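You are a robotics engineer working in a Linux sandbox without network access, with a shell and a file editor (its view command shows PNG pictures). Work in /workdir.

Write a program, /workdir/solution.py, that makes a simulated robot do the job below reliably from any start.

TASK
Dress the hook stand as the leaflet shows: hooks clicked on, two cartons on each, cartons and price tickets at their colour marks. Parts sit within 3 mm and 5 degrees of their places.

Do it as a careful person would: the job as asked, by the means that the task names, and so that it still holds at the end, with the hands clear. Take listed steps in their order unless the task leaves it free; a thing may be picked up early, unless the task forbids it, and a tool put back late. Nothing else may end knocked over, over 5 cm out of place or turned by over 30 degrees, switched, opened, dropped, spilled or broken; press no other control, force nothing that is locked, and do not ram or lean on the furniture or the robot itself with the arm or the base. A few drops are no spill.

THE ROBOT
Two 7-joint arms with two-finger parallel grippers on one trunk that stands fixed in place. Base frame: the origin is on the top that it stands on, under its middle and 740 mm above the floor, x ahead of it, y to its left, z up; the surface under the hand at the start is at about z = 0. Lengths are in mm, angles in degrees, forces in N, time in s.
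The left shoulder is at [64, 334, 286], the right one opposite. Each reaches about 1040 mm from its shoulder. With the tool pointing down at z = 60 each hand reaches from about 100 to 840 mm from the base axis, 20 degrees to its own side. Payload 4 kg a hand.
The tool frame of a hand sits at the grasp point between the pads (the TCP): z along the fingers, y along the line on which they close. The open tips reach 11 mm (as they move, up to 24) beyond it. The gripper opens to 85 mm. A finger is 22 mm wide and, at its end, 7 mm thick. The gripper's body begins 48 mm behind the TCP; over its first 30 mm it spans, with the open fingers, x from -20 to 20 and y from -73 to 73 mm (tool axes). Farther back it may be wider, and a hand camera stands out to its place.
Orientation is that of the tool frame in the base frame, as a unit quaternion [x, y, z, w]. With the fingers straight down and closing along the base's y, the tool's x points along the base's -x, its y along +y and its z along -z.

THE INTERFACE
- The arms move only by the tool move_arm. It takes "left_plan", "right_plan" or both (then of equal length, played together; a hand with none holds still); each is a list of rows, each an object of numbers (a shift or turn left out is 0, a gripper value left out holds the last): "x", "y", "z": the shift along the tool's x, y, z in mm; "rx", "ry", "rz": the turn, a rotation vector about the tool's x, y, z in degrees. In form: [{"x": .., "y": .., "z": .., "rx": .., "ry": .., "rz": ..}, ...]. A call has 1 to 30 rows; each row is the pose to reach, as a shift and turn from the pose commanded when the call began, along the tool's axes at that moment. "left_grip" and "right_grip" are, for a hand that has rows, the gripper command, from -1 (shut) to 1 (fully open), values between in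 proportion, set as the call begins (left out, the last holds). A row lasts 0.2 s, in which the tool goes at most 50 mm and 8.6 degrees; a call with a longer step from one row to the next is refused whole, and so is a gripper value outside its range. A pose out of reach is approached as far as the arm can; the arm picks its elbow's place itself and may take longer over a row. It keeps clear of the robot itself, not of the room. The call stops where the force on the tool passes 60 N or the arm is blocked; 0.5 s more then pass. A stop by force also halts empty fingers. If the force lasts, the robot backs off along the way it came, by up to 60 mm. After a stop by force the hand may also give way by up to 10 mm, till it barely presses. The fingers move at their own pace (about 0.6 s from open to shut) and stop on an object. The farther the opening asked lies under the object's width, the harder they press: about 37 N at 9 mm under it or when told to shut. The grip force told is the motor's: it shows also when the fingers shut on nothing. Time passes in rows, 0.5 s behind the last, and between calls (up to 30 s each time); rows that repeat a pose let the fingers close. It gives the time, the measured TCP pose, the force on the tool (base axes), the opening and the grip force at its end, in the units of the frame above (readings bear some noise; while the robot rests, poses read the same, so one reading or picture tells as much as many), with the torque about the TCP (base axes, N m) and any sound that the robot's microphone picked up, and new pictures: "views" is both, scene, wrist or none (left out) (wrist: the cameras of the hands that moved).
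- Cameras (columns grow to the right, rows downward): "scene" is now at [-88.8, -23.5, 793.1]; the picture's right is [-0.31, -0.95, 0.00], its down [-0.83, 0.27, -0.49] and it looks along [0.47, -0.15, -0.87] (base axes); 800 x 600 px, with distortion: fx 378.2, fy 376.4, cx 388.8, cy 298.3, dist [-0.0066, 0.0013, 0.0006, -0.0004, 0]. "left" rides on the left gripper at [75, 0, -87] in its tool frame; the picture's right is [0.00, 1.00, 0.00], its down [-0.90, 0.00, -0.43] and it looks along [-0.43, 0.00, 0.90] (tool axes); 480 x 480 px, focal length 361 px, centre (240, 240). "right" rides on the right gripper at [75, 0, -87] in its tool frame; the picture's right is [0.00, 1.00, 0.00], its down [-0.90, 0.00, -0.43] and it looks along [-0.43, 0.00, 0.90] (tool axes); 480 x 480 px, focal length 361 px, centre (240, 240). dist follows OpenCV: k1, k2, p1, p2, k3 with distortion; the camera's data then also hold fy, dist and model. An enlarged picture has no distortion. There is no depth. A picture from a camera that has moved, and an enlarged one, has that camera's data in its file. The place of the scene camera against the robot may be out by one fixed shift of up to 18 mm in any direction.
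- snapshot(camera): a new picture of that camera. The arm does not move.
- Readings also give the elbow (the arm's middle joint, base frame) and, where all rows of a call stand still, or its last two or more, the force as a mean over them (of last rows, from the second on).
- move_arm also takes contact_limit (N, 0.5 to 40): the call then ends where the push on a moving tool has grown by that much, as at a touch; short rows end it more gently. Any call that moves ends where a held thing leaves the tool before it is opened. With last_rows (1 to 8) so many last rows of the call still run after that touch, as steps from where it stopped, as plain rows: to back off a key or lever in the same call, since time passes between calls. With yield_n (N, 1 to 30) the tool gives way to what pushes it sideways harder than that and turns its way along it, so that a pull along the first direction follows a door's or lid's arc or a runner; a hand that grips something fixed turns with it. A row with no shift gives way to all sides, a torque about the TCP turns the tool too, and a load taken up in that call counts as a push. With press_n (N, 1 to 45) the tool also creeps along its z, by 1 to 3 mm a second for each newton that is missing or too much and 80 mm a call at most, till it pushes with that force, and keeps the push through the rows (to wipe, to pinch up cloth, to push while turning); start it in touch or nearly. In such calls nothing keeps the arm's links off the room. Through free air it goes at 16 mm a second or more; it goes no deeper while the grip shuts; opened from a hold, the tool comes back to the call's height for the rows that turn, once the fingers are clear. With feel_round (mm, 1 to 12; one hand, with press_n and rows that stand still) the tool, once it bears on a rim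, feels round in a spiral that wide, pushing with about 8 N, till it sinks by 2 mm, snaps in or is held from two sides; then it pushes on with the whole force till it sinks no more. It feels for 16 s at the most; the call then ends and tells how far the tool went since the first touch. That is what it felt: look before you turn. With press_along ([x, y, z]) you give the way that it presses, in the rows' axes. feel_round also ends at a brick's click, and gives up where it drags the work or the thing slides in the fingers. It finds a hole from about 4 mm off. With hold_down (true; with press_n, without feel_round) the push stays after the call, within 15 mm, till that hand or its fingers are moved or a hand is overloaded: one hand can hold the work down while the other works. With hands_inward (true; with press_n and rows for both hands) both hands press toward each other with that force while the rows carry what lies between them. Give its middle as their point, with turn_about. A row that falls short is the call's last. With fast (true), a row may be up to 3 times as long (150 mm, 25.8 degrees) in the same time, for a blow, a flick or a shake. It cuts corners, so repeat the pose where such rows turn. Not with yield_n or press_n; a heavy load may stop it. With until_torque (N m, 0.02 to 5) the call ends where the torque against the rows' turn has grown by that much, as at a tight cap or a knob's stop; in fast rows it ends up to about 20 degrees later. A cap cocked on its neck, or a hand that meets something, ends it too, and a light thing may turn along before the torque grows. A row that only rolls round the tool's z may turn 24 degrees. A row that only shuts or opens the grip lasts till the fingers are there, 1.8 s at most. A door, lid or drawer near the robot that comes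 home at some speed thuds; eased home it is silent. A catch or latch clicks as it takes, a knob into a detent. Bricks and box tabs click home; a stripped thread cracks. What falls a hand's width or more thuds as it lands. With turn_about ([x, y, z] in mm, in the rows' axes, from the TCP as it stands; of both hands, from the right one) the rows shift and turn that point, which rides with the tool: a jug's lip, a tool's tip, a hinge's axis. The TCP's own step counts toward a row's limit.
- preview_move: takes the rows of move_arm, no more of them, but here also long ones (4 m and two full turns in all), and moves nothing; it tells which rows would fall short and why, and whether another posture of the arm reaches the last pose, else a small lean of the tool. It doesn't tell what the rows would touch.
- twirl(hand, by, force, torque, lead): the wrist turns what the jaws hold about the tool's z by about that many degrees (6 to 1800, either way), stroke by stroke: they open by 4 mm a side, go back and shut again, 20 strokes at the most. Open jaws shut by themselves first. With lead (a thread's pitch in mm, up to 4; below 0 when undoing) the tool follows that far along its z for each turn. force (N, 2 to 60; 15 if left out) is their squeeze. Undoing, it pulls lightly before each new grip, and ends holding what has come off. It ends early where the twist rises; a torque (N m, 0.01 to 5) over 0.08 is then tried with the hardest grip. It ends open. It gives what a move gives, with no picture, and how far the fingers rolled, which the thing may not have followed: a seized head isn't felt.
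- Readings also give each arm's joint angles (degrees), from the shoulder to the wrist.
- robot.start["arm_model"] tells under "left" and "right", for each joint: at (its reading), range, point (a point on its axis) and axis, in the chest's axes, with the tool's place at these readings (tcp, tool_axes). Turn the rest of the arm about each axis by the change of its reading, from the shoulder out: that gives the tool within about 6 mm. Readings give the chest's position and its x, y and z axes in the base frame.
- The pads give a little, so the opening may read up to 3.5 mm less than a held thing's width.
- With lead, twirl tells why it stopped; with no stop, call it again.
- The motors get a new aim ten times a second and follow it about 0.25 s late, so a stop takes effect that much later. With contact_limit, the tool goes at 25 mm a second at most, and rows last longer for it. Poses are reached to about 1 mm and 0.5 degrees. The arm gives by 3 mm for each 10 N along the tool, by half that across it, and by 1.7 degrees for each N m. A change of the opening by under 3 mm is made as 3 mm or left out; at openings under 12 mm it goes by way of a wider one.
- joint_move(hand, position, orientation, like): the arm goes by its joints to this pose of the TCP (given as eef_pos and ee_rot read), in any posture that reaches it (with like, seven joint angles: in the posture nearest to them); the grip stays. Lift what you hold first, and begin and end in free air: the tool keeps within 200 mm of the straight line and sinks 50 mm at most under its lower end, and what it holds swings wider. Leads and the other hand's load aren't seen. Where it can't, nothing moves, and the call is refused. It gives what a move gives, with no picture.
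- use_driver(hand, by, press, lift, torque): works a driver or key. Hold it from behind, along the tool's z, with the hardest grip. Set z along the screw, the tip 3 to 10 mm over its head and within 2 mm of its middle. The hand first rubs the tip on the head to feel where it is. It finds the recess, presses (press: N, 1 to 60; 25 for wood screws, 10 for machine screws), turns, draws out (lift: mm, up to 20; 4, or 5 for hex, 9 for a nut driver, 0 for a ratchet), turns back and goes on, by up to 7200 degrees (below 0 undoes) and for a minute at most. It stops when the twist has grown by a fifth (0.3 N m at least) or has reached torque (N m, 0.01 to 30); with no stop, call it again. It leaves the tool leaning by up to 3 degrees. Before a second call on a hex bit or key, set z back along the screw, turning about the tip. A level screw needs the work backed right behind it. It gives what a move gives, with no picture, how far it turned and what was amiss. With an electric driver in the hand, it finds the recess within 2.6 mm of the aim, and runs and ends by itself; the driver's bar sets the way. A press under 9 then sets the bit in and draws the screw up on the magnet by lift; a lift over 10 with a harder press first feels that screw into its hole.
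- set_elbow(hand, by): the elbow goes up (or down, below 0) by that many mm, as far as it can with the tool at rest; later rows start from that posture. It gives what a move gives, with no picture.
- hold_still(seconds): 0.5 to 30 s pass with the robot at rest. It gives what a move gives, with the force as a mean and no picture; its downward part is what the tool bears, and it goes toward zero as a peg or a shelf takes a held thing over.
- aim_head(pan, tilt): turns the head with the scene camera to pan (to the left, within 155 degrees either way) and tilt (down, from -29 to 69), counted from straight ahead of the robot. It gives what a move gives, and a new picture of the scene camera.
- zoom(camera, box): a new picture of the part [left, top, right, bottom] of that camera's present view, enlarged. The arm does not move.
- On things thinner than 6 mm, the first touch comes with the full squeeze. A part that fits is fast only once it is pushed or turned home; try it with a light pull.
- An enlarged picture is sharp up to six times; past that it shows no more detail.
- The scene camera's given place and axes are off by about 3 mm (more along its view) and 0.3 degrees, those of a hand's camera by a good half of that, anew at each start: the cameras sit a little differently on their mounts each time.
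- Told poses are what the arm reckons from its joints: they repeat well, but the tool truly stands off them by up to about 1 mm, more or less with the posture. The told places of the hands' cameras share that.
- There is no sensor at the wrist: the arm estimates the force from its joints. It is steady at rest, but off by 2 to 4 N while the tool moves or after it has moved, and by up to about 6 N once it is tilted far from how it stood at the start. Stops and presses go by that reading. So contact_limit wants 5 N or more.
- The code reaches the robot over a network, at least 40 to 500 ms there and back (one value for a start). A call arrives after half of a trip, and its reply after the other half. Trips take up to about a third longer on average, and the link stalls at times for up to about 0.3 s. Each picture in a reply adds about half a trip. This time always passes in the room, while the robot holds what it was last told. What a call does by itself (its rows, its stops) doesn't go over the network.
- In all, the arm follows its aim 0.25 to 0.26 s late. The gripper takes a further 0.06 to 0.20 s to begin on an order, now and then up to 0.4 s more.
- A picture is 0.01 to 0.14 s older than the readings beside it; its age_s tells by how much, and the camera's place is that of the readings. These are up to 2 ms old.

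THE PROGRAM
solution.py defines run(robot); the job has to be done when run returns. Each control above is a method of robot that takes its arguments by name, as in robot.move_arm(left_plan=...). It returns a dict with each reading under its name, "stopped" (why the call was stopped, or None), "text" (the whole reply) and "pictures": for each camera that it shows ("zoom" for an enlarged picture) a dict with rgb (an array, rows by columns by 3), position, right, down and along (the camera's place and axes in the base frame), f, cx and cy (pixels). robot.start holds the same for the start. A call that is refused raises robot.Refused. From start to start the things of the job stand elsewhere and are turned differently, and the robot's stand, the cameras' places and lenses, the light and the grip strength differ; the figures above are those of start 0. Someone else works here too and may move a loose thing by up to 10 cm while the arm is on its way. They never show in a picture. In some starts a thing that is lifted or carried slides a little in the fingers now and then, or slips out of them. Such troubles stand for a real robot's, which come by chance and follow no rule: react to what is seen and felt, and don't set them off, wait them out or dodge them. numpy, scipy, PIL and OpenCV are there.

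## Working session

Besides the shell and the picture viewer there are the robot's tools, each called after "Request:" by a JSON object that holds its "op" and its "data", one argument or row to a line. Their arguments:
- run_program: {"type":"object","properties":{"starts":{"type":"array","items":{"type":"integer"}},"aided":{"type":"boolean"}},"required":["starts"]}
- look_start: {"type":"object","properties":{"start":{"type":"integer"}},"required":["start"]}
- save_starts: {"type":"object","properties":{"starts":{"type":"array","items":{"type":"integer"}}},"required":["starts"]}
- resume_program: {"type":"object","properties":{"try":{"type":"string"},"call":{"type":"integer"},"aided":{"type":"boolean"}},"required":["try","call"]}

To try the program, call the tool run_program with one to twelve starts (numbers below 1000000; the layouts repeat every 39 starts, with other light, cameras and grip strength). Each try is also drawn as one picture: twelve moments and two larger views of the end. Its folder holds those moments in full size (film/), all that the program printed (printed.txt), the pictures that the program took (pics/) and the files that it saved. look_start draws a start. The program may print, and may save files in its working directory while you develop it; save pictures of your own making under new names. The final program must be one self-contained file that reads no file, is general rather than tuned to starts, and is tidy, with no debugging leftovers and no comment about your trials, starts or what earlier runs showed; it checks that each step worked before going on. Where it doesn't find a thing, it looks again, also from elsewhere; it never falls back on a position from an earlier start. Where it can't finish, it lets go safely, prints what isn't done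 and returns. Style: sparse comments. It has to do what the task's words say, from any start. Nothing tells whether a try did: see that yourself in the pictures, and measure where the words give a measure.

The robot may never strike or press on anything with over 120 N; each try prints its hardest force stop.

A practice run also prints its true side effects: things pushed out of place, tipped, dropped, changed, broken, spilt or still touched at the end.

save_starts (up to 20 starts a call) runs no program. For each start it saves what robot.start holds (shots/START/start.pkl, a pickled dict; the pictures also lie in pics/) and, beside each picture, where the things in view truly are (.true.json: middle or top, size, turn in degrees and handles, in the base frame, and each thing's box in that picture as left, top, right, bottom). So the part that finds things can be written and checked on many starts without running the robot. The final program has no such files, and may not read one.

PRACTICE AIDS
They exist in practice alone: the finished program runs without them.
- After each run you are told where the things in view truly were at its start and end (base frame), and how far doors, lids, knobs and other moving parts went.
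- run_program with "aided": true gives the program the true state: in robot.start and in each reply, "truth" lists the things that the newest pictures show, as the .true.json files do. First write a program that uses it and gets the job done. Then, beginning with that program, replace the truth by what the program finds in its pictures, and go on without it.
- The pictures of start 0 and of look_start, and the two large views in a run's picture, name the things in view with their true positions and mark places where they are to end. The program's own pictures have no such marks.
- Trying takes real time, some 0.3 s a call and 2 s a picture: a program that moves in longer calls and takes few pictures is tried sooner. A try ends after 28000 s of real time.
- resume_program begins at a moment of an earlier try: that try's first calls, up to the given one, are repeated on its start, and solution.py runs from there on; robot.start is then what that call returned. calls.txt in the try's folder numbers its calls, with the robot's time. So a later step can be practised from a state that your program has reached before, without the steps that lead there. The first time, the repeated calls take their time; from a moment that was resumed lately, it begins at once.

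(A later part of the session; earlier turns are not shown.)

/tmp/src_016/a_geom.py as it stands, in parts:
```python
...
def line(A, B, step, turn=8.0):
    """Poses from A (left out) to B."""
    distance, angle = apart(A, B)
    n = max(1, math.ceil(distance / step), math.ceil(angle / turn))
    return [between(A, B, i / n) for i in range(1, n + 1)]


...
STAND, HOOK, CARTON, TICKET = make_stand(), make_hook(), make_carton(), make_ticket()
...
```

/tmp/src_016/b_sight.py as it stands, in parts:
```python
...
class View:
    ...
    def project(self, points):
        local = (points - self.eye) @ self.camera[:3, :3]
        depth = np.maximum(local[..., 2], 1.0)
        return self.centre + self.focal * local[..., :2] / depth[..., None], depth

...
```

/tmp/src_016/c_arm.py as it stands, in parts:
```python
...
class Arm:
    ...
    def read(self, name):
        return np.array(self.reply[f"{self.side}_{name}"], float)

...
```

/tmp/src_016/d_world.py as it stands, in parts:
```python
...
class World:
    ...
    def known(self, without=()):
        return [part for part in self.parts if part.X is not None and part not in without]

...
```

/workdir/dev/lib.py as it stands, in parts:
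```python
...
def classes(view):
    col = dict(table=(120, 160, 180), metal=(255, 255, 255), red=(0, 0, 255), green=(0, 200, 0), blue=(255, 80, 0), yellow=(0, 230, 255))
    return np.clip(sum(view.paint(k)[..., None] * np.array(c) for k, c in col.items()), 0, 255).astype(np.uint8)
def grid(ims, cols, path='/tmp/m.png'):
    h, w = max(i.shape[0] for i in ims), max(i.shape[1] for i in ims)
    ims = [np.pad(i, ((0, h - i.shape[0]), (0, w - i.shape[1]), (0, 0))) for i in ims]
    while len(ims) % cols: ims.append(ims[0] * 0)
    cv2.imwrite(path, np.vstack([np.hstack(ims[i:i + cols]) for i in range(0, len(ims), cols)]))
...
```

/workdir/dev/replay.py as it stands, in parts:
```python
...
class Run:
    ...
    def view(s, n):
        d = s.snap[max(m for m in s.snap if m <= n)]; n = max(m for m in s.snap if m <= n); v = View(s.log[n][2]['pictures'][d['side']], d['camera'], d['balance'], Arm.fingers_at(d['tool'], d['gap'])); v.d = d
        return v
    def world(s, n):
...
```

View /tmp/m.png

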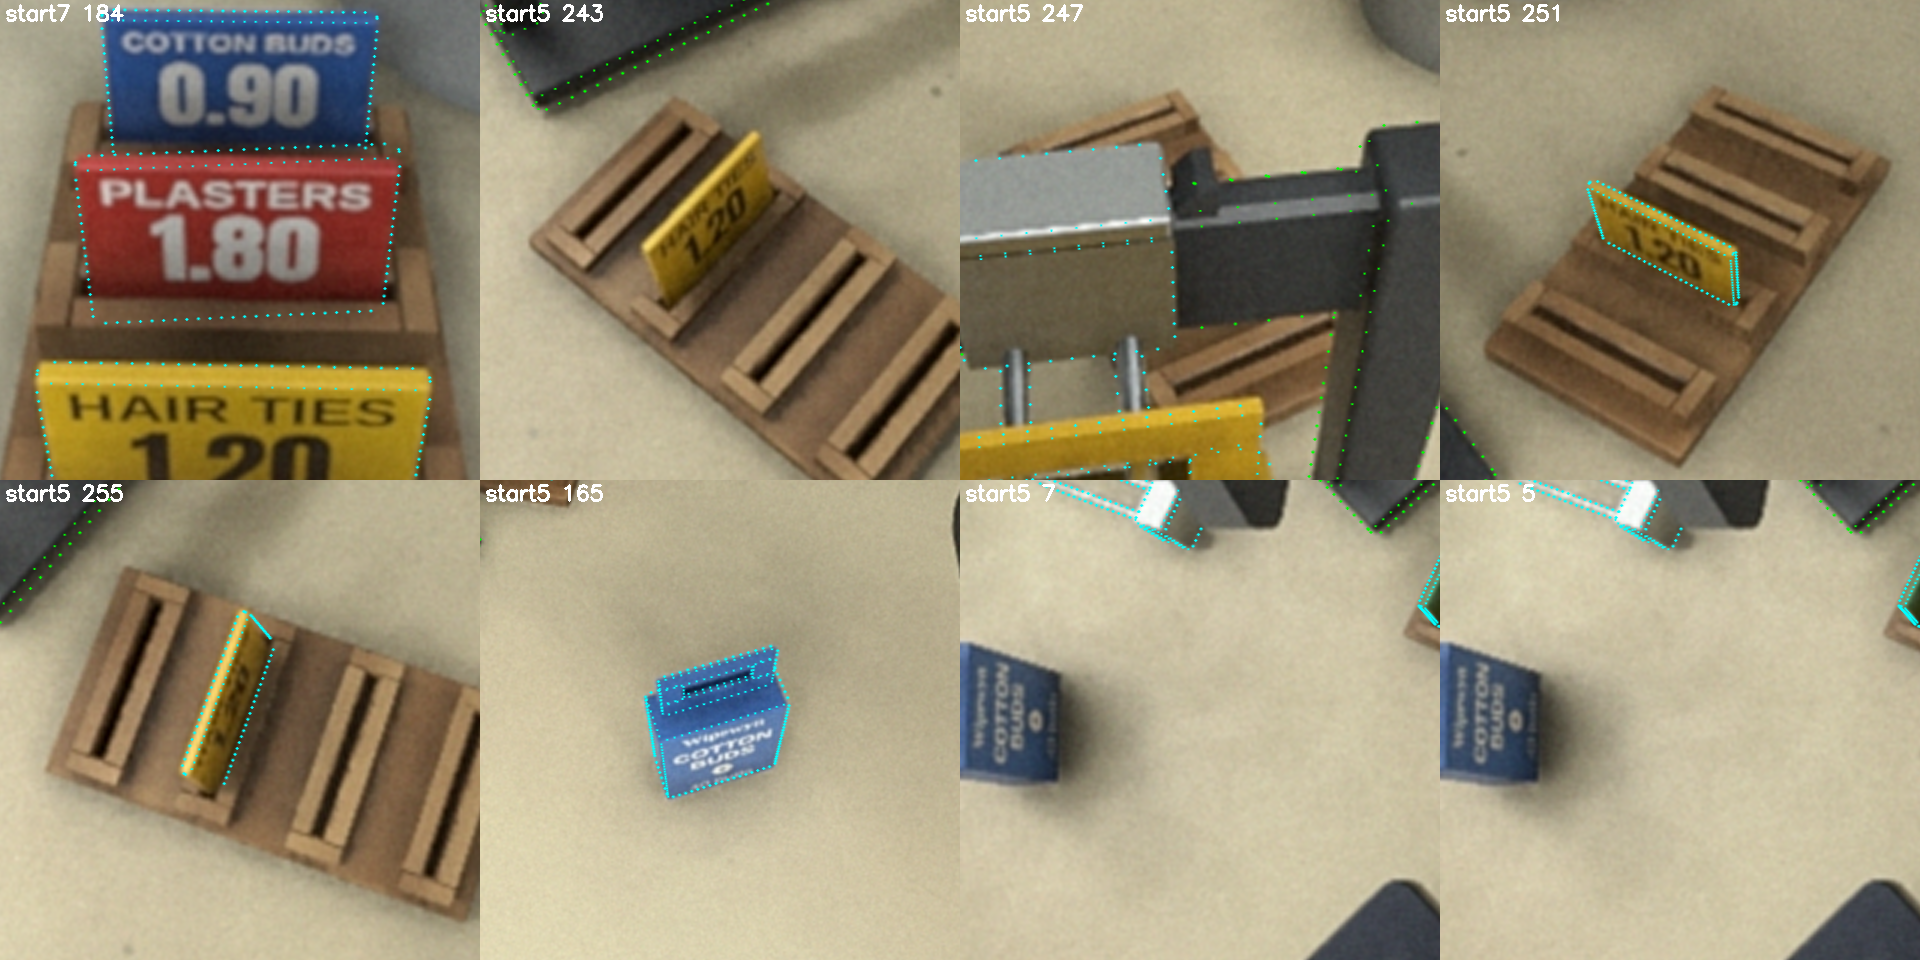

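```bash
cd /workdir && cat > /tmp/wood.py <<'E'
import sys; sys.path.insert(0,'/workdir/dev')
from replay import *
ims=[];pl=np.full((900,900,3),255,np.uint8)
P=lambda u,v:(int(250+u*400),int(250-v*400))
for run,n,p in (('016_start7',184,(127,-3,27)),('016_start5',243,(137,-137,27)),('016_start5',195,(137,-137,27)),('016_start8',None,(170,14,27)),('015_start0',None,None),('015_start1',None,None),('016_start4',None,(10,-120,27)),('016_start2',5,(20,-122,27))):
    r=Run(run)
    if n is None:
        L=open(f'/workdir/runs/{run}/trace.txt').read().splitlines(); i=[k for k,l in enumerate(L) if '===== red ticket' in l]
        n=int([l for l in L[i[0]:] if ' travel ' in l][0][1:4]) if i else 5
    v=r.view(n); W=r.world(n)
    if p is None: p=np.mean([q.middle for q in W.known() if q.shape is TICKET],0)
    c=v.project(np.array(p,float))[0]; x,y=np.clip(c-120,0,240).astype(int)
    a=np.clip(v.rgb[y:y+240,x:x+240,::-1],0,255).astype(np.uint8); b=classes(v)[y:y+240,x:x+240]
    ims.append(cv2.resize(np.hstack([a[::-1,::-1],b[::-1,::-1]]),None,fx=1,fy=1))
    for u,w,col in zip(v.u[y:y+240:3,x:x+240:3].ravel(),v.v[y:y+240:3,x:x+240:3].ravel(),a[::3,::3].reshape(-1,3)): cv2.circle(pl,P(u,w),1,tuple(map(int,col)),-1)
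for t in np.arange(-.5,1.6,.25):
    cv2.line(pl,P(t,-2),P(t,1),(200,200,200)); cv2.line(pl,P(-1,-t),P(2,-t),(200,200,200))
cv2.circle(pl,P(0,0),5,(0,0,0),1)
grid(ims,2,'/tmp/a.png'); a=cv2.imread('/tmp/a.png'); cv2.imwrite('/tmp/m.png',np.hstack([a,np.pad(pl,((0,60),(0,0),(0,0)))]))
E
python3 /tmp/wood.py
```

```text
(no output)
```

View /tmp/m.png

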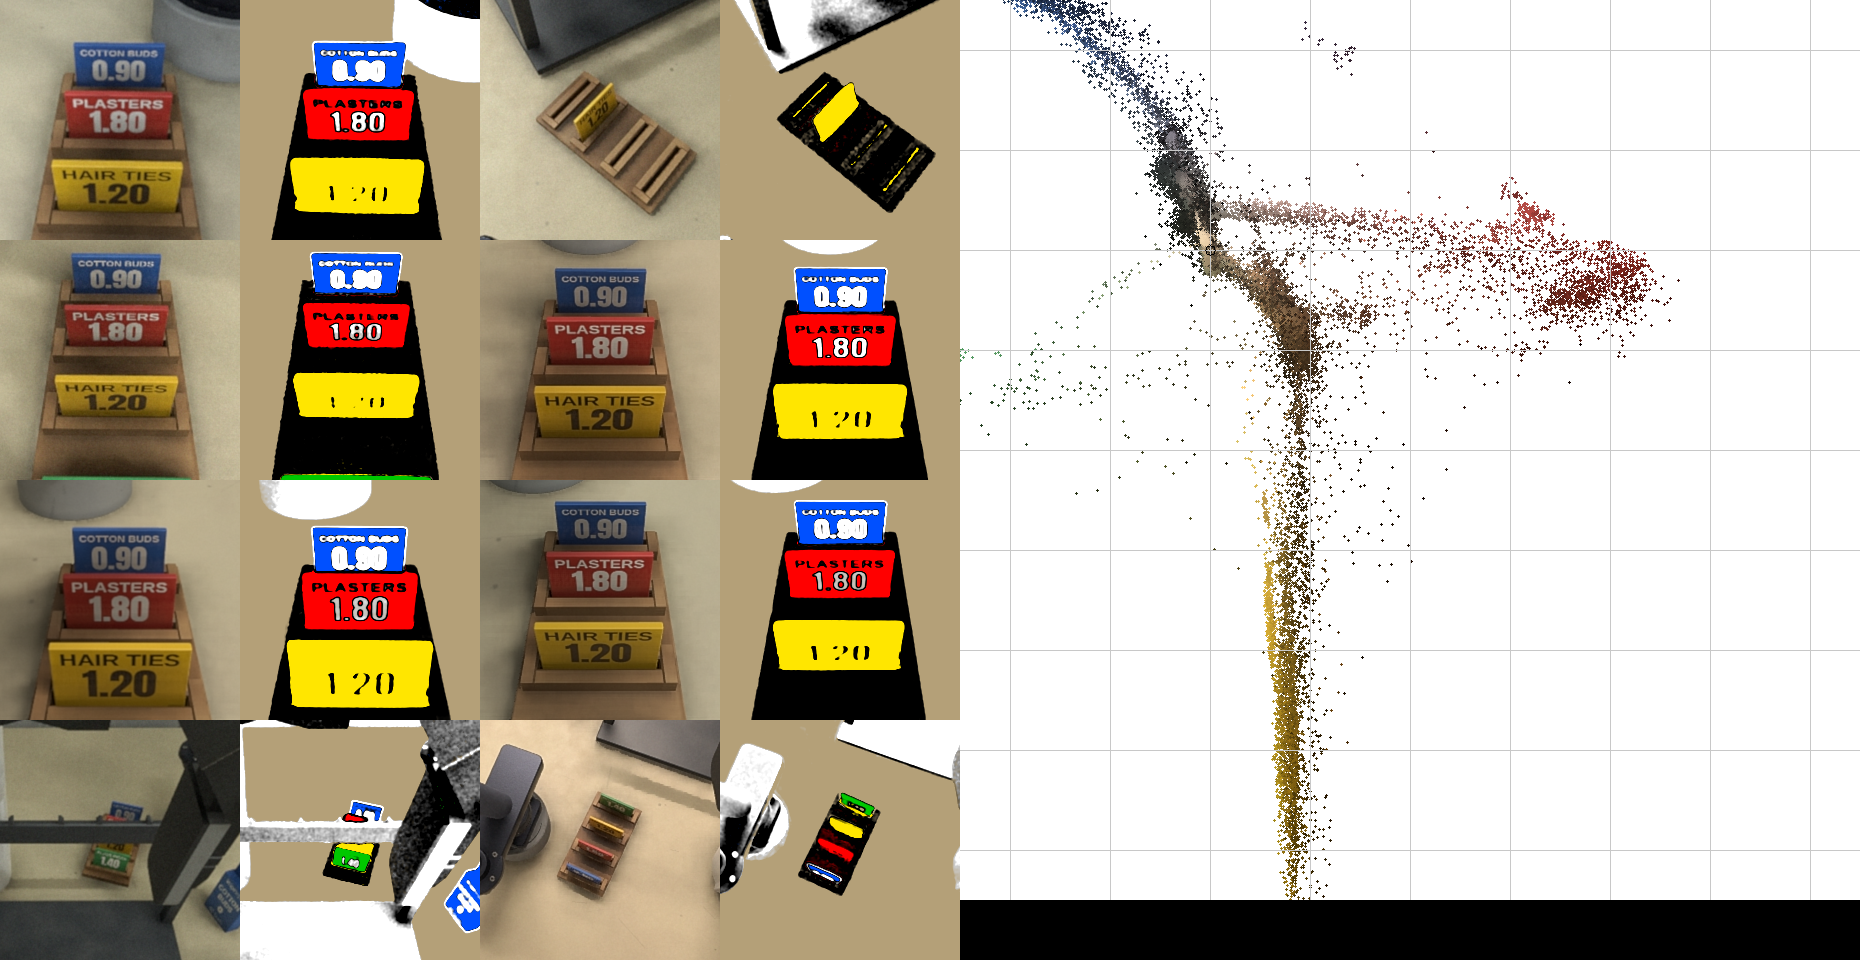

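```bash
cd /workdir && wc -l src/*.py && cat src/a_geom.py
```

```text
  336 src/a_geom.py
  311 src/b_sight.py
  118 src/c_arm.py
  297 src/d_world.py
  225 src/e_plan.py
  601 src/f_work.py
 1888 total
"""Dress the hook stand in the leaflet's order: hooks, back cartons, front cartons, tickets.

Lengths are in mm and angles in degrees; poses are 4 x 4 matrices in the base frame.
"""
import contextlib
import copy
import functools
import itertools
import math
from collections import Counter, namedtuple

import cv2
import numpy as np
from scipy.spatial.transform import Rotation


class Trouble(Exception):
    """A step did not work out; the caller looks again and plans anew."""


# ---------------------------------------------------------------- geometry

def pose(x=0.0, y=0.0, z=0.0, yaw=0.0, pitch=0.0, roll=0.0):
    a, b, c = math.radians(yaw), math.radians(pitch), math.radians(roll)
    ca, sa, cb, sb, cc, sc = math.cos(a), math.sin(a), math.cos(b), math.sin(b), math.cos(c), math.sin(c)
    return np.array([[ca * cb, ca * sb * sc - sa * cc, ca * sb * cc + sa * sc, x],
                     [sa * cb, sa * sb * sc + ca * cc, sa * sb * cc - ca * sc, y],
                     [-sb, cb * sc, cb * cc, z],
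                     [0.0, 0.0, 0.0, 1.0]])


def frame(position, axes=np.eye(3)):
    M = np.eye(4)
    M[:3, :3], M[:3, 3] = axes, position
    return M


inv = np.linalg.inv


def carry(M, points):
    """Points taken through one pose or through a stack of poses."""
    points = np.asarray(points, float)
    shift = M[..., :3, 3] if points.ndim == 1 else M[..., None, :3, 3]
    return points @ np.swapaxes(M[..., :3, :3], -1, -2) + shift


def unit(v):
    return v / (np.linalg.norm(v, axis=-1, keepdims=True) + 1e-9)


def moved(M, shift):
    return frame(M[:3, 3] + shift, M[:3, :3])


def raised(M, dz):
    return moved(M, (0.0, 0.0, dz))


def heading(M):
    return math.degrees(math.atan2(M[1, 0], M[0, 0]))


def apart(A, B, at=(0.0, 0.0, 0.0)):
    """Distance (of the point `at`) and angle between two poses."""
    cosine = (np.trace(A[:3, :3].T @ B[:3, :3]) - 1) / 2
    return np.linalg.norm(carry(A, at) - carry(B, at)), math.degrees(math.acos(np.clip(cosine, -1, 1)))


def between(A, B, s):
    turn = Rotation.from_matrix(A[:3, :3].T @ B[:3, :3]).as_rotvec()
    return frame(A[:3, 3] + s * (B[:3, 3] - A[:3, 3]), A[:3, :3] @ Rotation.from_rotvec(s * turn).as_matrix())


def line(A, B, step, turn=8.0):
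    """Poses from A (left out) to B."""
    distance, angle = apart(A, B)
    n = max(1, math.ceil(distance / step), math.ceil(angle / turn))
    return [between(A, B, i / n) for i in range(1, n + 1)]


def box(xs, ys, zs, place=np.eye(4)):
    span = np.array([xs, ys, zs], float)
    return place @ frame(span.mean(1)), np.abs(span[:, 1] - span[:, 0]) / 2


class Boxes:
    def __init__(self, boxes):
        boxes = list(boxes)
        self.frames = np.array([b[0] for b in boxes]).reshape(-1, 4, 4)
        self.halves = np.array([b[1] for b in boxes]).reshape(-1, 3)

    def __iter__(self):
        return zip(self.frames, self.halves)

    def at(self, X):
        return list(zip(X @ self.frames, self.halves))

    def local(self, points, pick=slice(None)):
        F = self.frames[pick]
        return (points[None] - F[:, None, :3, 3]) @ F[:, :3, :3]

    def clearance(self, centres, radii):
        """Smallest gap between any of these balls and any box."""
        radii = np.broadcast_to(radii, centres.shape[:-1]).ravel()
        centres = centres.reshape(-1, 3)
        extent = (np.abs(self.frames[:, :3, :3]) @ self.halves[..., None])[..., 0]
        middle, gap = self.frames[:, :3, 3], 60.0
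        low, high = (centres - radii[:, None]).min(0) - gap, (centres + radii[:, None]).max(0) + gap
        near = np.all((middle + extent > low) & (middle - extent < high), axis=1)
        if not near.any():
            return gap
        out = np.abs(self.local(centres, near)) - self.halves[near, None]
        distance = np.linalg.norm(np.maximum(out, 0), axis=2) + np.minimum(out.max(2), 0)
        return min(gap, float((distance - radii).min()))

    def crossed(self, eye, points, until=1.0, grow=0.0):
        """Which sight lines from the eye to the points (times `until`) run through a box."""
        if not len(self.frames) or not len(points):
            return np.zeros(len(points), bool)
        start = self.local(eye[None])
        way = self.local(points) - start
        way[np.abs(way) < 1e-9] = 1e-9
        half = self.halves[:, None] + grow
        a, b = (-half - start) / way, (half - start) / way
        enter, leave = np.minimum(a, b).max(2), np.maximum(a, b).min(2)
        return ((enter < leave) & (enter < until) & (leave > 0)).any(0)


# ---------------------------------------------------------------- the things

class Shape:
    """Boxes that bound a thing, and points along the edges by which a camera knows it."""

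    def __init__(self, solid, drawn, middle, bevels=(), wire=None, step=3.0, rests=(), two_faced=False):
        self.solid, self.drawn = Boxes(solid), Boxes(drawn)
        self.middle = np.array(middle, float)
        self.twins = [pose(), pose(yaw=180)] if two_faced else [pose()]
        rows, inner = [], []
        for (F, half), bevel in itertools.zip_longest(self.drawn, bevels, fillvalue=0.0):
            ticks = [np.linspace(-0.75, 0.75, 2 + int(h / step / 2)) * h if h > 4 else [0] for h in half]
            inner += list(carry(F, list(itertools.product(*ticks))))
            for a in np.flatnonzero(half > 0.7 * step):
                b, c = (a + 1) % 3, (a + 2) % 3
                n = max(2, round(2 * (half[a] - 1) / step))
                for sb, sc, t in itertools.product((-1, 1), (-1, 1), (np.arange(n) + 0.5) / n * 2 - 1):
                    p = np.zeros(3)
                    p[[a, b, c]] = t * (half[a] - 1), sb * half[b], sc * half[c]
                    rows.append([*carry(F, p), *F[:3, a], *(sb * F[:3, b]), *(sc * F[:3, c]), bevel, 0])
        if wire is not None:
            for (p, q), side in itertools.product(zip(wire, wire[1:]), (-1, 1)):
                rows.append([*((p + q) / 2), *unit(q - p), *np.zeros(6), WIRE, side])
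        rows = np.array(rows)
        self.points, self.along, self.face_a, self.face_b = np.split(rows[:, :12], 4, axis=1)
        self.radius, self.side = rows[:, 12], rows[:, 13]
        self.hull, self.inner = self.points[::max(1, len(rows) // 70)], np.array(inner)
        self.rests = [self.laid(turn) for turn in rests]

    def laid(self, turn):
        """The thing so turned and lying on z = 0, its middle over the origin."""
        lowest = (carry(turn, self.points)[:, 2] - WIRE * np.abs(self.side)).min()
        x, y, _ = carry(turn, self.middle)
        return moved(turn, (-x, -y, -lowest))

    def is_level(self, X):
        return any(rest[2, :3] @ X[2, :3] > 0.998 for rest in self.rests)

    def differs(self, A, B):
        """How far the thing's edges move from one pose to the other."""
        return min(np.linalg.norm(carry(A @ twin, self.hull) - carry(B, self.hull), axis=1).max() for twin in self.twins)


# Stand: origin on the table under the middle of the rail, x to its front.
STATIONS = (-129.0, -43.0, 43.0, 129.0)
PLATE, RAIL_TOP, HOOK_SEAT = 12.0, 175.0, 151.0
SLOT_X, SLOT_TOP = 118.0, 21.7
MARKS = [box((84, 100), (y - 27, y + 27), (PLATE - 1, PLATE + 0.05)) for y in STATIONS]
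CARTON_X = (27.3, 55.3)
# Hook: origin under the middle of the clip, x along the loop.
WIRE, WIRE_SLOPE, HOOK_TIP = 2.0, 5.0, 85.0
LOOP = pose(7.15, 0, 2.0, pitch=-WIRE_SLOPE)
# Carton and ticket: origin under their middle, x through their faces.
EYE_LOW, EYE_TOP = 78.0, 89.0
COLOURS = ("red", "green", "blue", "yellow")


def make_stand():
    body = [box((-35, 135), (-190, 190), (1.2, PLATE)), box((-4, 4), (-172, 172), (HOOK_SEAT - 0.3, RAIL_TOP - 1.7))]
    body += [box((-8, 8), (172 * s, 188 * s), (PLATE, 178)) for s in (-1, 1)]
    body += [box((SLOT_X - 6, SLOT_X + 6), (y - 30.2, y + 30.2), (PLATE, SLOT_TOP)) for y in STATIONS]
    body += [box((-2.5, 2.5), (-172, 172), (RAIL_TOP - 3, RAIL_TOP - 0.3))]
    ribs = [box((-4, 4), (y + 15.8 * s, y + 21.8 * s), (RAIL_TOP - 2, RAIL_TOP + 5)) for y in STATIONS for s in (-1, 1)]
    return Shape(body + ribs, body + MARKS, (60, 0, 60), bevels=(3, 0, 2, 2), step=5.0)


def make_hook():
    clip = [box((4.15 * s, 7.15 * s), (-15, 15), (0, 24)) for s in (-1, 1)] + [box((-7.15, 7.15), (-15, 15), (24, 28))]
    side = np.linspace(1, 68, 23)
    bend = np.radians(np.linspace(-90, 90, 9)[1:-1])
    wire = [(s, -8, 0) for s in side] + [(68 + 8 * math.cos(a), 8 * math.sin(a), 0) for a in bend]
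    wire += [(s, 8, 0) for s in side[::-1]]
    loop = [box((0, 74), (6 * s, 10 * s), (-2, 2), LOOP) for s in (-1, 1)] + [box((73, 78), (-8, 8), (-2, 2), LOOP)]
    rests = [pose(pitch=WIRE_SLOPE), pose(pitch=-90), pose(pitch=4, roll=90), pose(pitch=4, roll=-90),
             pose(roll=180), pose(pitch=13, roll=180)]
    return Shape(clip + loop, clip, (30, 0, 10), bevels=(0, 0, 1), wire=carry(LOOP, wire), rests=rests)


def make_carton():
    body, tab = box((-11, 11), (-27, 27), (0, 68)), (-0.7, 0.7)
    rim = [box(tab, (-23, 23), (68, EYE_LOW)), box(tab, (-23, 23), (EYE_TOP, 97))]
    rim += [box(tab, (14 * s, 23 * s), (EYE_LOW - 1, EYE_TOP + 1)) for s in (-1, 1)]
    return Shape([body, box(tab, (-23, 23), (68, 97))], [body] + rim, (0, 0, 45),
                 rests=[pose(), pose(pitch=-90), pose(roll=90)], two_faced=True)


def make_ticket():
    card = [box((-1.5, 1.5), (-25, 25), (0, 38))]
    return Shape(card, card, (0, 0, 19), step=2.0, rests=[pose(), pose(pitch=-90)], two_faced=True)


STAND, HOOK, CARTON, TICKET = make_stand(), make_hook(), make_carton(), make_ticket()
RACK_FLOOR = 8.0
POCKET = Boxes([box((-6, 6), (-30, 30), (-RACK_FLOOR, 9))])


# ---------------------------------------------------------------- the hand

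FULL_GAP = 85.0
CAMERA = frame((75, 0, -87), np.array([[0, 1, 0], [-0.9023, 0, -0.4311], [-0.4311, 0, 0.9023]]).T)
CAMERA_SQUINT = 25.54


def tip_reach(gap):
    """How far the finger tips stand beyond the TCP at this opening."""
    return math.sqrt(57.5 ** 2 - (gap / 2 - 5.7) ** 2) - 33.0


@functools.lru_cache(maxsize=64)
def hand_balls(gap):
    """Balls (x, y, z, radius in the tool frame) that fill the gripper, its camera and the wrist."""
    g, t = gap / 2, tip_reach(gap)
    knuckle = np.array([np.interp(gap, (0, 34, 58, 85), (56, 61, 62.5, 62)),
                        np.interp(gap, (0, 34, 58, 85), (-61, -70, -77, -87))])
    heel, outer, root = np.array([g + 7.5, t - 43]), np.array([g + 25.5, t - 50]), np.array([13.0, -78.0])
    finger = [(x, g + 3.6, t - 3.5 - z, 3.6) for x in (-7.5, -2.5, 2.5, 7.5) for z in range(0, 31, 6)]
    finger += [(x, g + 8, t - z, 5.5) for x in (-3, 3) for z in (10, 18, 26, 34)]
    for a, b, n, xs in ((heel, outer, 2, (-7, 7)), (outer, knuckle, 6, (-7, 7)), (heel, root, 5, (-13, 0, 13))):
        finger += [(x, *(a + (b - a) * s), 7.0) for x in xs for s in np.linspace(0, 1, n + 1)[:n + (b is knuckle)]]
    finger += [(0, 10, -63, 15), (0, 23, -80, 20), (0, 48, -80, 9), (56, 11, -149, 17), (56, 33, -149, 17)]
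    body = [(0, 0, -z, 40) for z in (120, 150, 185, 220)] + [(0, 0, -z, 48) for z in (265, 309)]
    body += [(-42, 0, -92, 19), (-42, 0, -112, 19), (81, 0, -100, 21), (48, 0, -118, 9), (62, 0, -112, 9)]
    finger = np.array(finger)
    return np.vstack([finger, finger * (1, -1, 1, 1), body])


def pinch(tip, lean, width, turn=0.0):
    """Tool pose that puts the finger tips at `tip`, closing along y, wrist and camera leaning toward +x."""
    return pose(yaw=turn) @ pose(*tip, pitch=lean, roll=180) @ pose(z=-tip_reach(width))


def looking(target, distance, side, slant):
    """Tool pose whose camera sees the target from the heading `side`, `slant` away from straight above."""
    R = pose(yaw=side, pitch=slant - CAMERA_SQUINT, roll=180)
    return moved(R, np.array(target, float) - carry(R @ CAMERA, (0, 0, distance)))


class Reach:
    """The arm with its elbow up: joint angles, room to the joint limits and where the links lie."""

    def __init__(self, model, chest):
        points = np.array(model["point"]) + chest
        self.shoulder = np.array([points[0, 0], points[0, 1], points[1, 2]])
        self.upper = np.linalg.norm(points[3] - points[1])
        self.fore = np.linalg.norm(points[5] - points[3])
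        self.hand = np.linalg.norm(np.array(model["tcp"]) + chest - points[5])
        self.sense = np.sign(model["axis"][0][2])

    def wrist(self, tools):
        return tools[..., :3, 3] - self.hand * tools[..., :3, 2]

    def solve(self, tools):
        tools = np.reshape(tools, (-1, 4, 4))
        w = self.wrist(tools) - self.shoulder
        out, d = np.hypot(w[:, 0], w[:, 1]), np.linalg.norm(w, axis=1)
        swing = np.arctan2(w[:, 1], w[:, 0])
        bend = np.arccos(np.clip((d ** 2 - self.upper ** 2 - self.fore ** 2) / (2 * self.upper * self.fore), -1, 1))
        lift = np.arctan2(out, w[:, 2]) - np.arctan2(self.fore * np.sin(bend), self.upper + self.fore * np.cos(bend))
        forearm = Rotation.from_euler("ZY", np.stack([swing, lift + bend], 1)).as_matrix()
        Q = np.swapaxes(forearm, 1, 2) @ tools[:, :3, :3]
        twist, nod = np.arctan2(Q[:, 1, 2], Q[:, 0, 2]), np.arccos(np.clip(Q[:, 2, 2], -1, 1))
        spin = np.arctan2(-Q[:, 2, 1], Q[:, 2, 0])
        s = self.sense
        q = np.degrees(np.stack([s * swing, lift, 0 * lift, bend, -s * twist, nod, -s * spin], 1))
        room = np.min([150 - np.abs(q[:, 0]), q[:, 1] + 30, (q[:, 3] - 18) / 2, (143 - q[:, 3]) * 2.5,
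                       110 - np.abs(q[:, 4]), q[:, 5] - 14, (112 - q[:, 5]) * 1.5, (166 - np.abs(q[:, 6])) / 2,
                       (out - 120) / 4], axis=0)
        elbow = self.shoulder + self.upper * np.stack(
            [np.sin(lift) * np.cos(swing), np.sin(lift) * np.sin(swing), np.cos(lift)], 1)
        return q, room, elbow

    def room(self, tools):
        return float(self.solve(tools)[1].min())

    def links(self, tools):
        elbow = self.solve(tools)[2][:, None]
        wrist = self.wrist(np.reshape(tools, (-1, 4, 4)))[:, None]
        s = np.linspace(0, 1, 5)[None, :, None]
        return np.concatenate([wrist + (elbow - wrist) * s, elbow + (self.shoulder - elbow) * s[:, 1:3]], axis=1)

    def split(self, tool):
        """The tool's turn as tilt and spin against the direction in which the arm points."""
        w = self.wrist(tool) - self.shoulder
        R = (pose(yaw=math.degrees(math.atan2(w[1], w[0])), roll=180)[:3, :3]).T @ tool[:3, :3]
        axis = np.cross((0, 0, 1), R[:, 2])
        tilt = unit(axis) * math.atan2(np.linalg.norm(axis), R[2, 2])
        rest = Rotation.from_rotvec(tilt).as_matrix().T @ R
        return np.append(tilt, math.atan2(rest[1, 0], rest[0, 0]))

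    def arc(self, A, B, height, slope, bulge):
        """Poses from A to B: up to `height` at `slope`, the wrist bulging aside, the spin never wrapping."""
        a, b = self.wrist(A)[:2], self.wrist(B)[:2]
        from_turn, to_turn = self.split(A), self.split(B)
        length = np.linalg.norm(b - a)
        run = max(length, np.linalg.norm((B - A)[:2, 3]), 30.0)
        n = math.ceil(max(run / 25, np.degrees(np.linalg.norm(to_turn - from_turn)) / 8, 3))
        s = np.linspace(0, 1, n + 1)
        aside = unit(np.array([a[1] - b[1], b[0] - a[0]]))
        xy = a + np.outer(s, b - a) + np.outer(bulge * np.sin(np.pi * s), aside)
        turn = from_turn + np.outer(s, to_turn - from_turn)
        out = xy - self.shoulder[:2]
        R = (Rotation.from_euler("ZX", np.stack([np.arctan2(out[:, 1], out[:, 0]), 0 * s + np.pi], 1))
             * Rotation.from_rotvec(turn[:, :3]) * Rotation.from_rotvec(np.outer(turn[:, 3], (0, 0, 1)))).as_matrix()
        z = np.minimum(height, np.minimum(A[2, 3] + slope * (run * s + 5), B[2, 3] + slope * (run * (1 - s) + 5)))
        z = np.maximum(z, A[2, 3] + s * (B[2, 3] - A[2, 3]))
        way = [frame((*(p + self.hand * r[:2, 2]), h), r) for p, r, h in zip(xy, R, z)]
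        return np.array([M for P, Q in zip([A] + way, way + [B]) for M in line(P, Q, 30, 12)])
```

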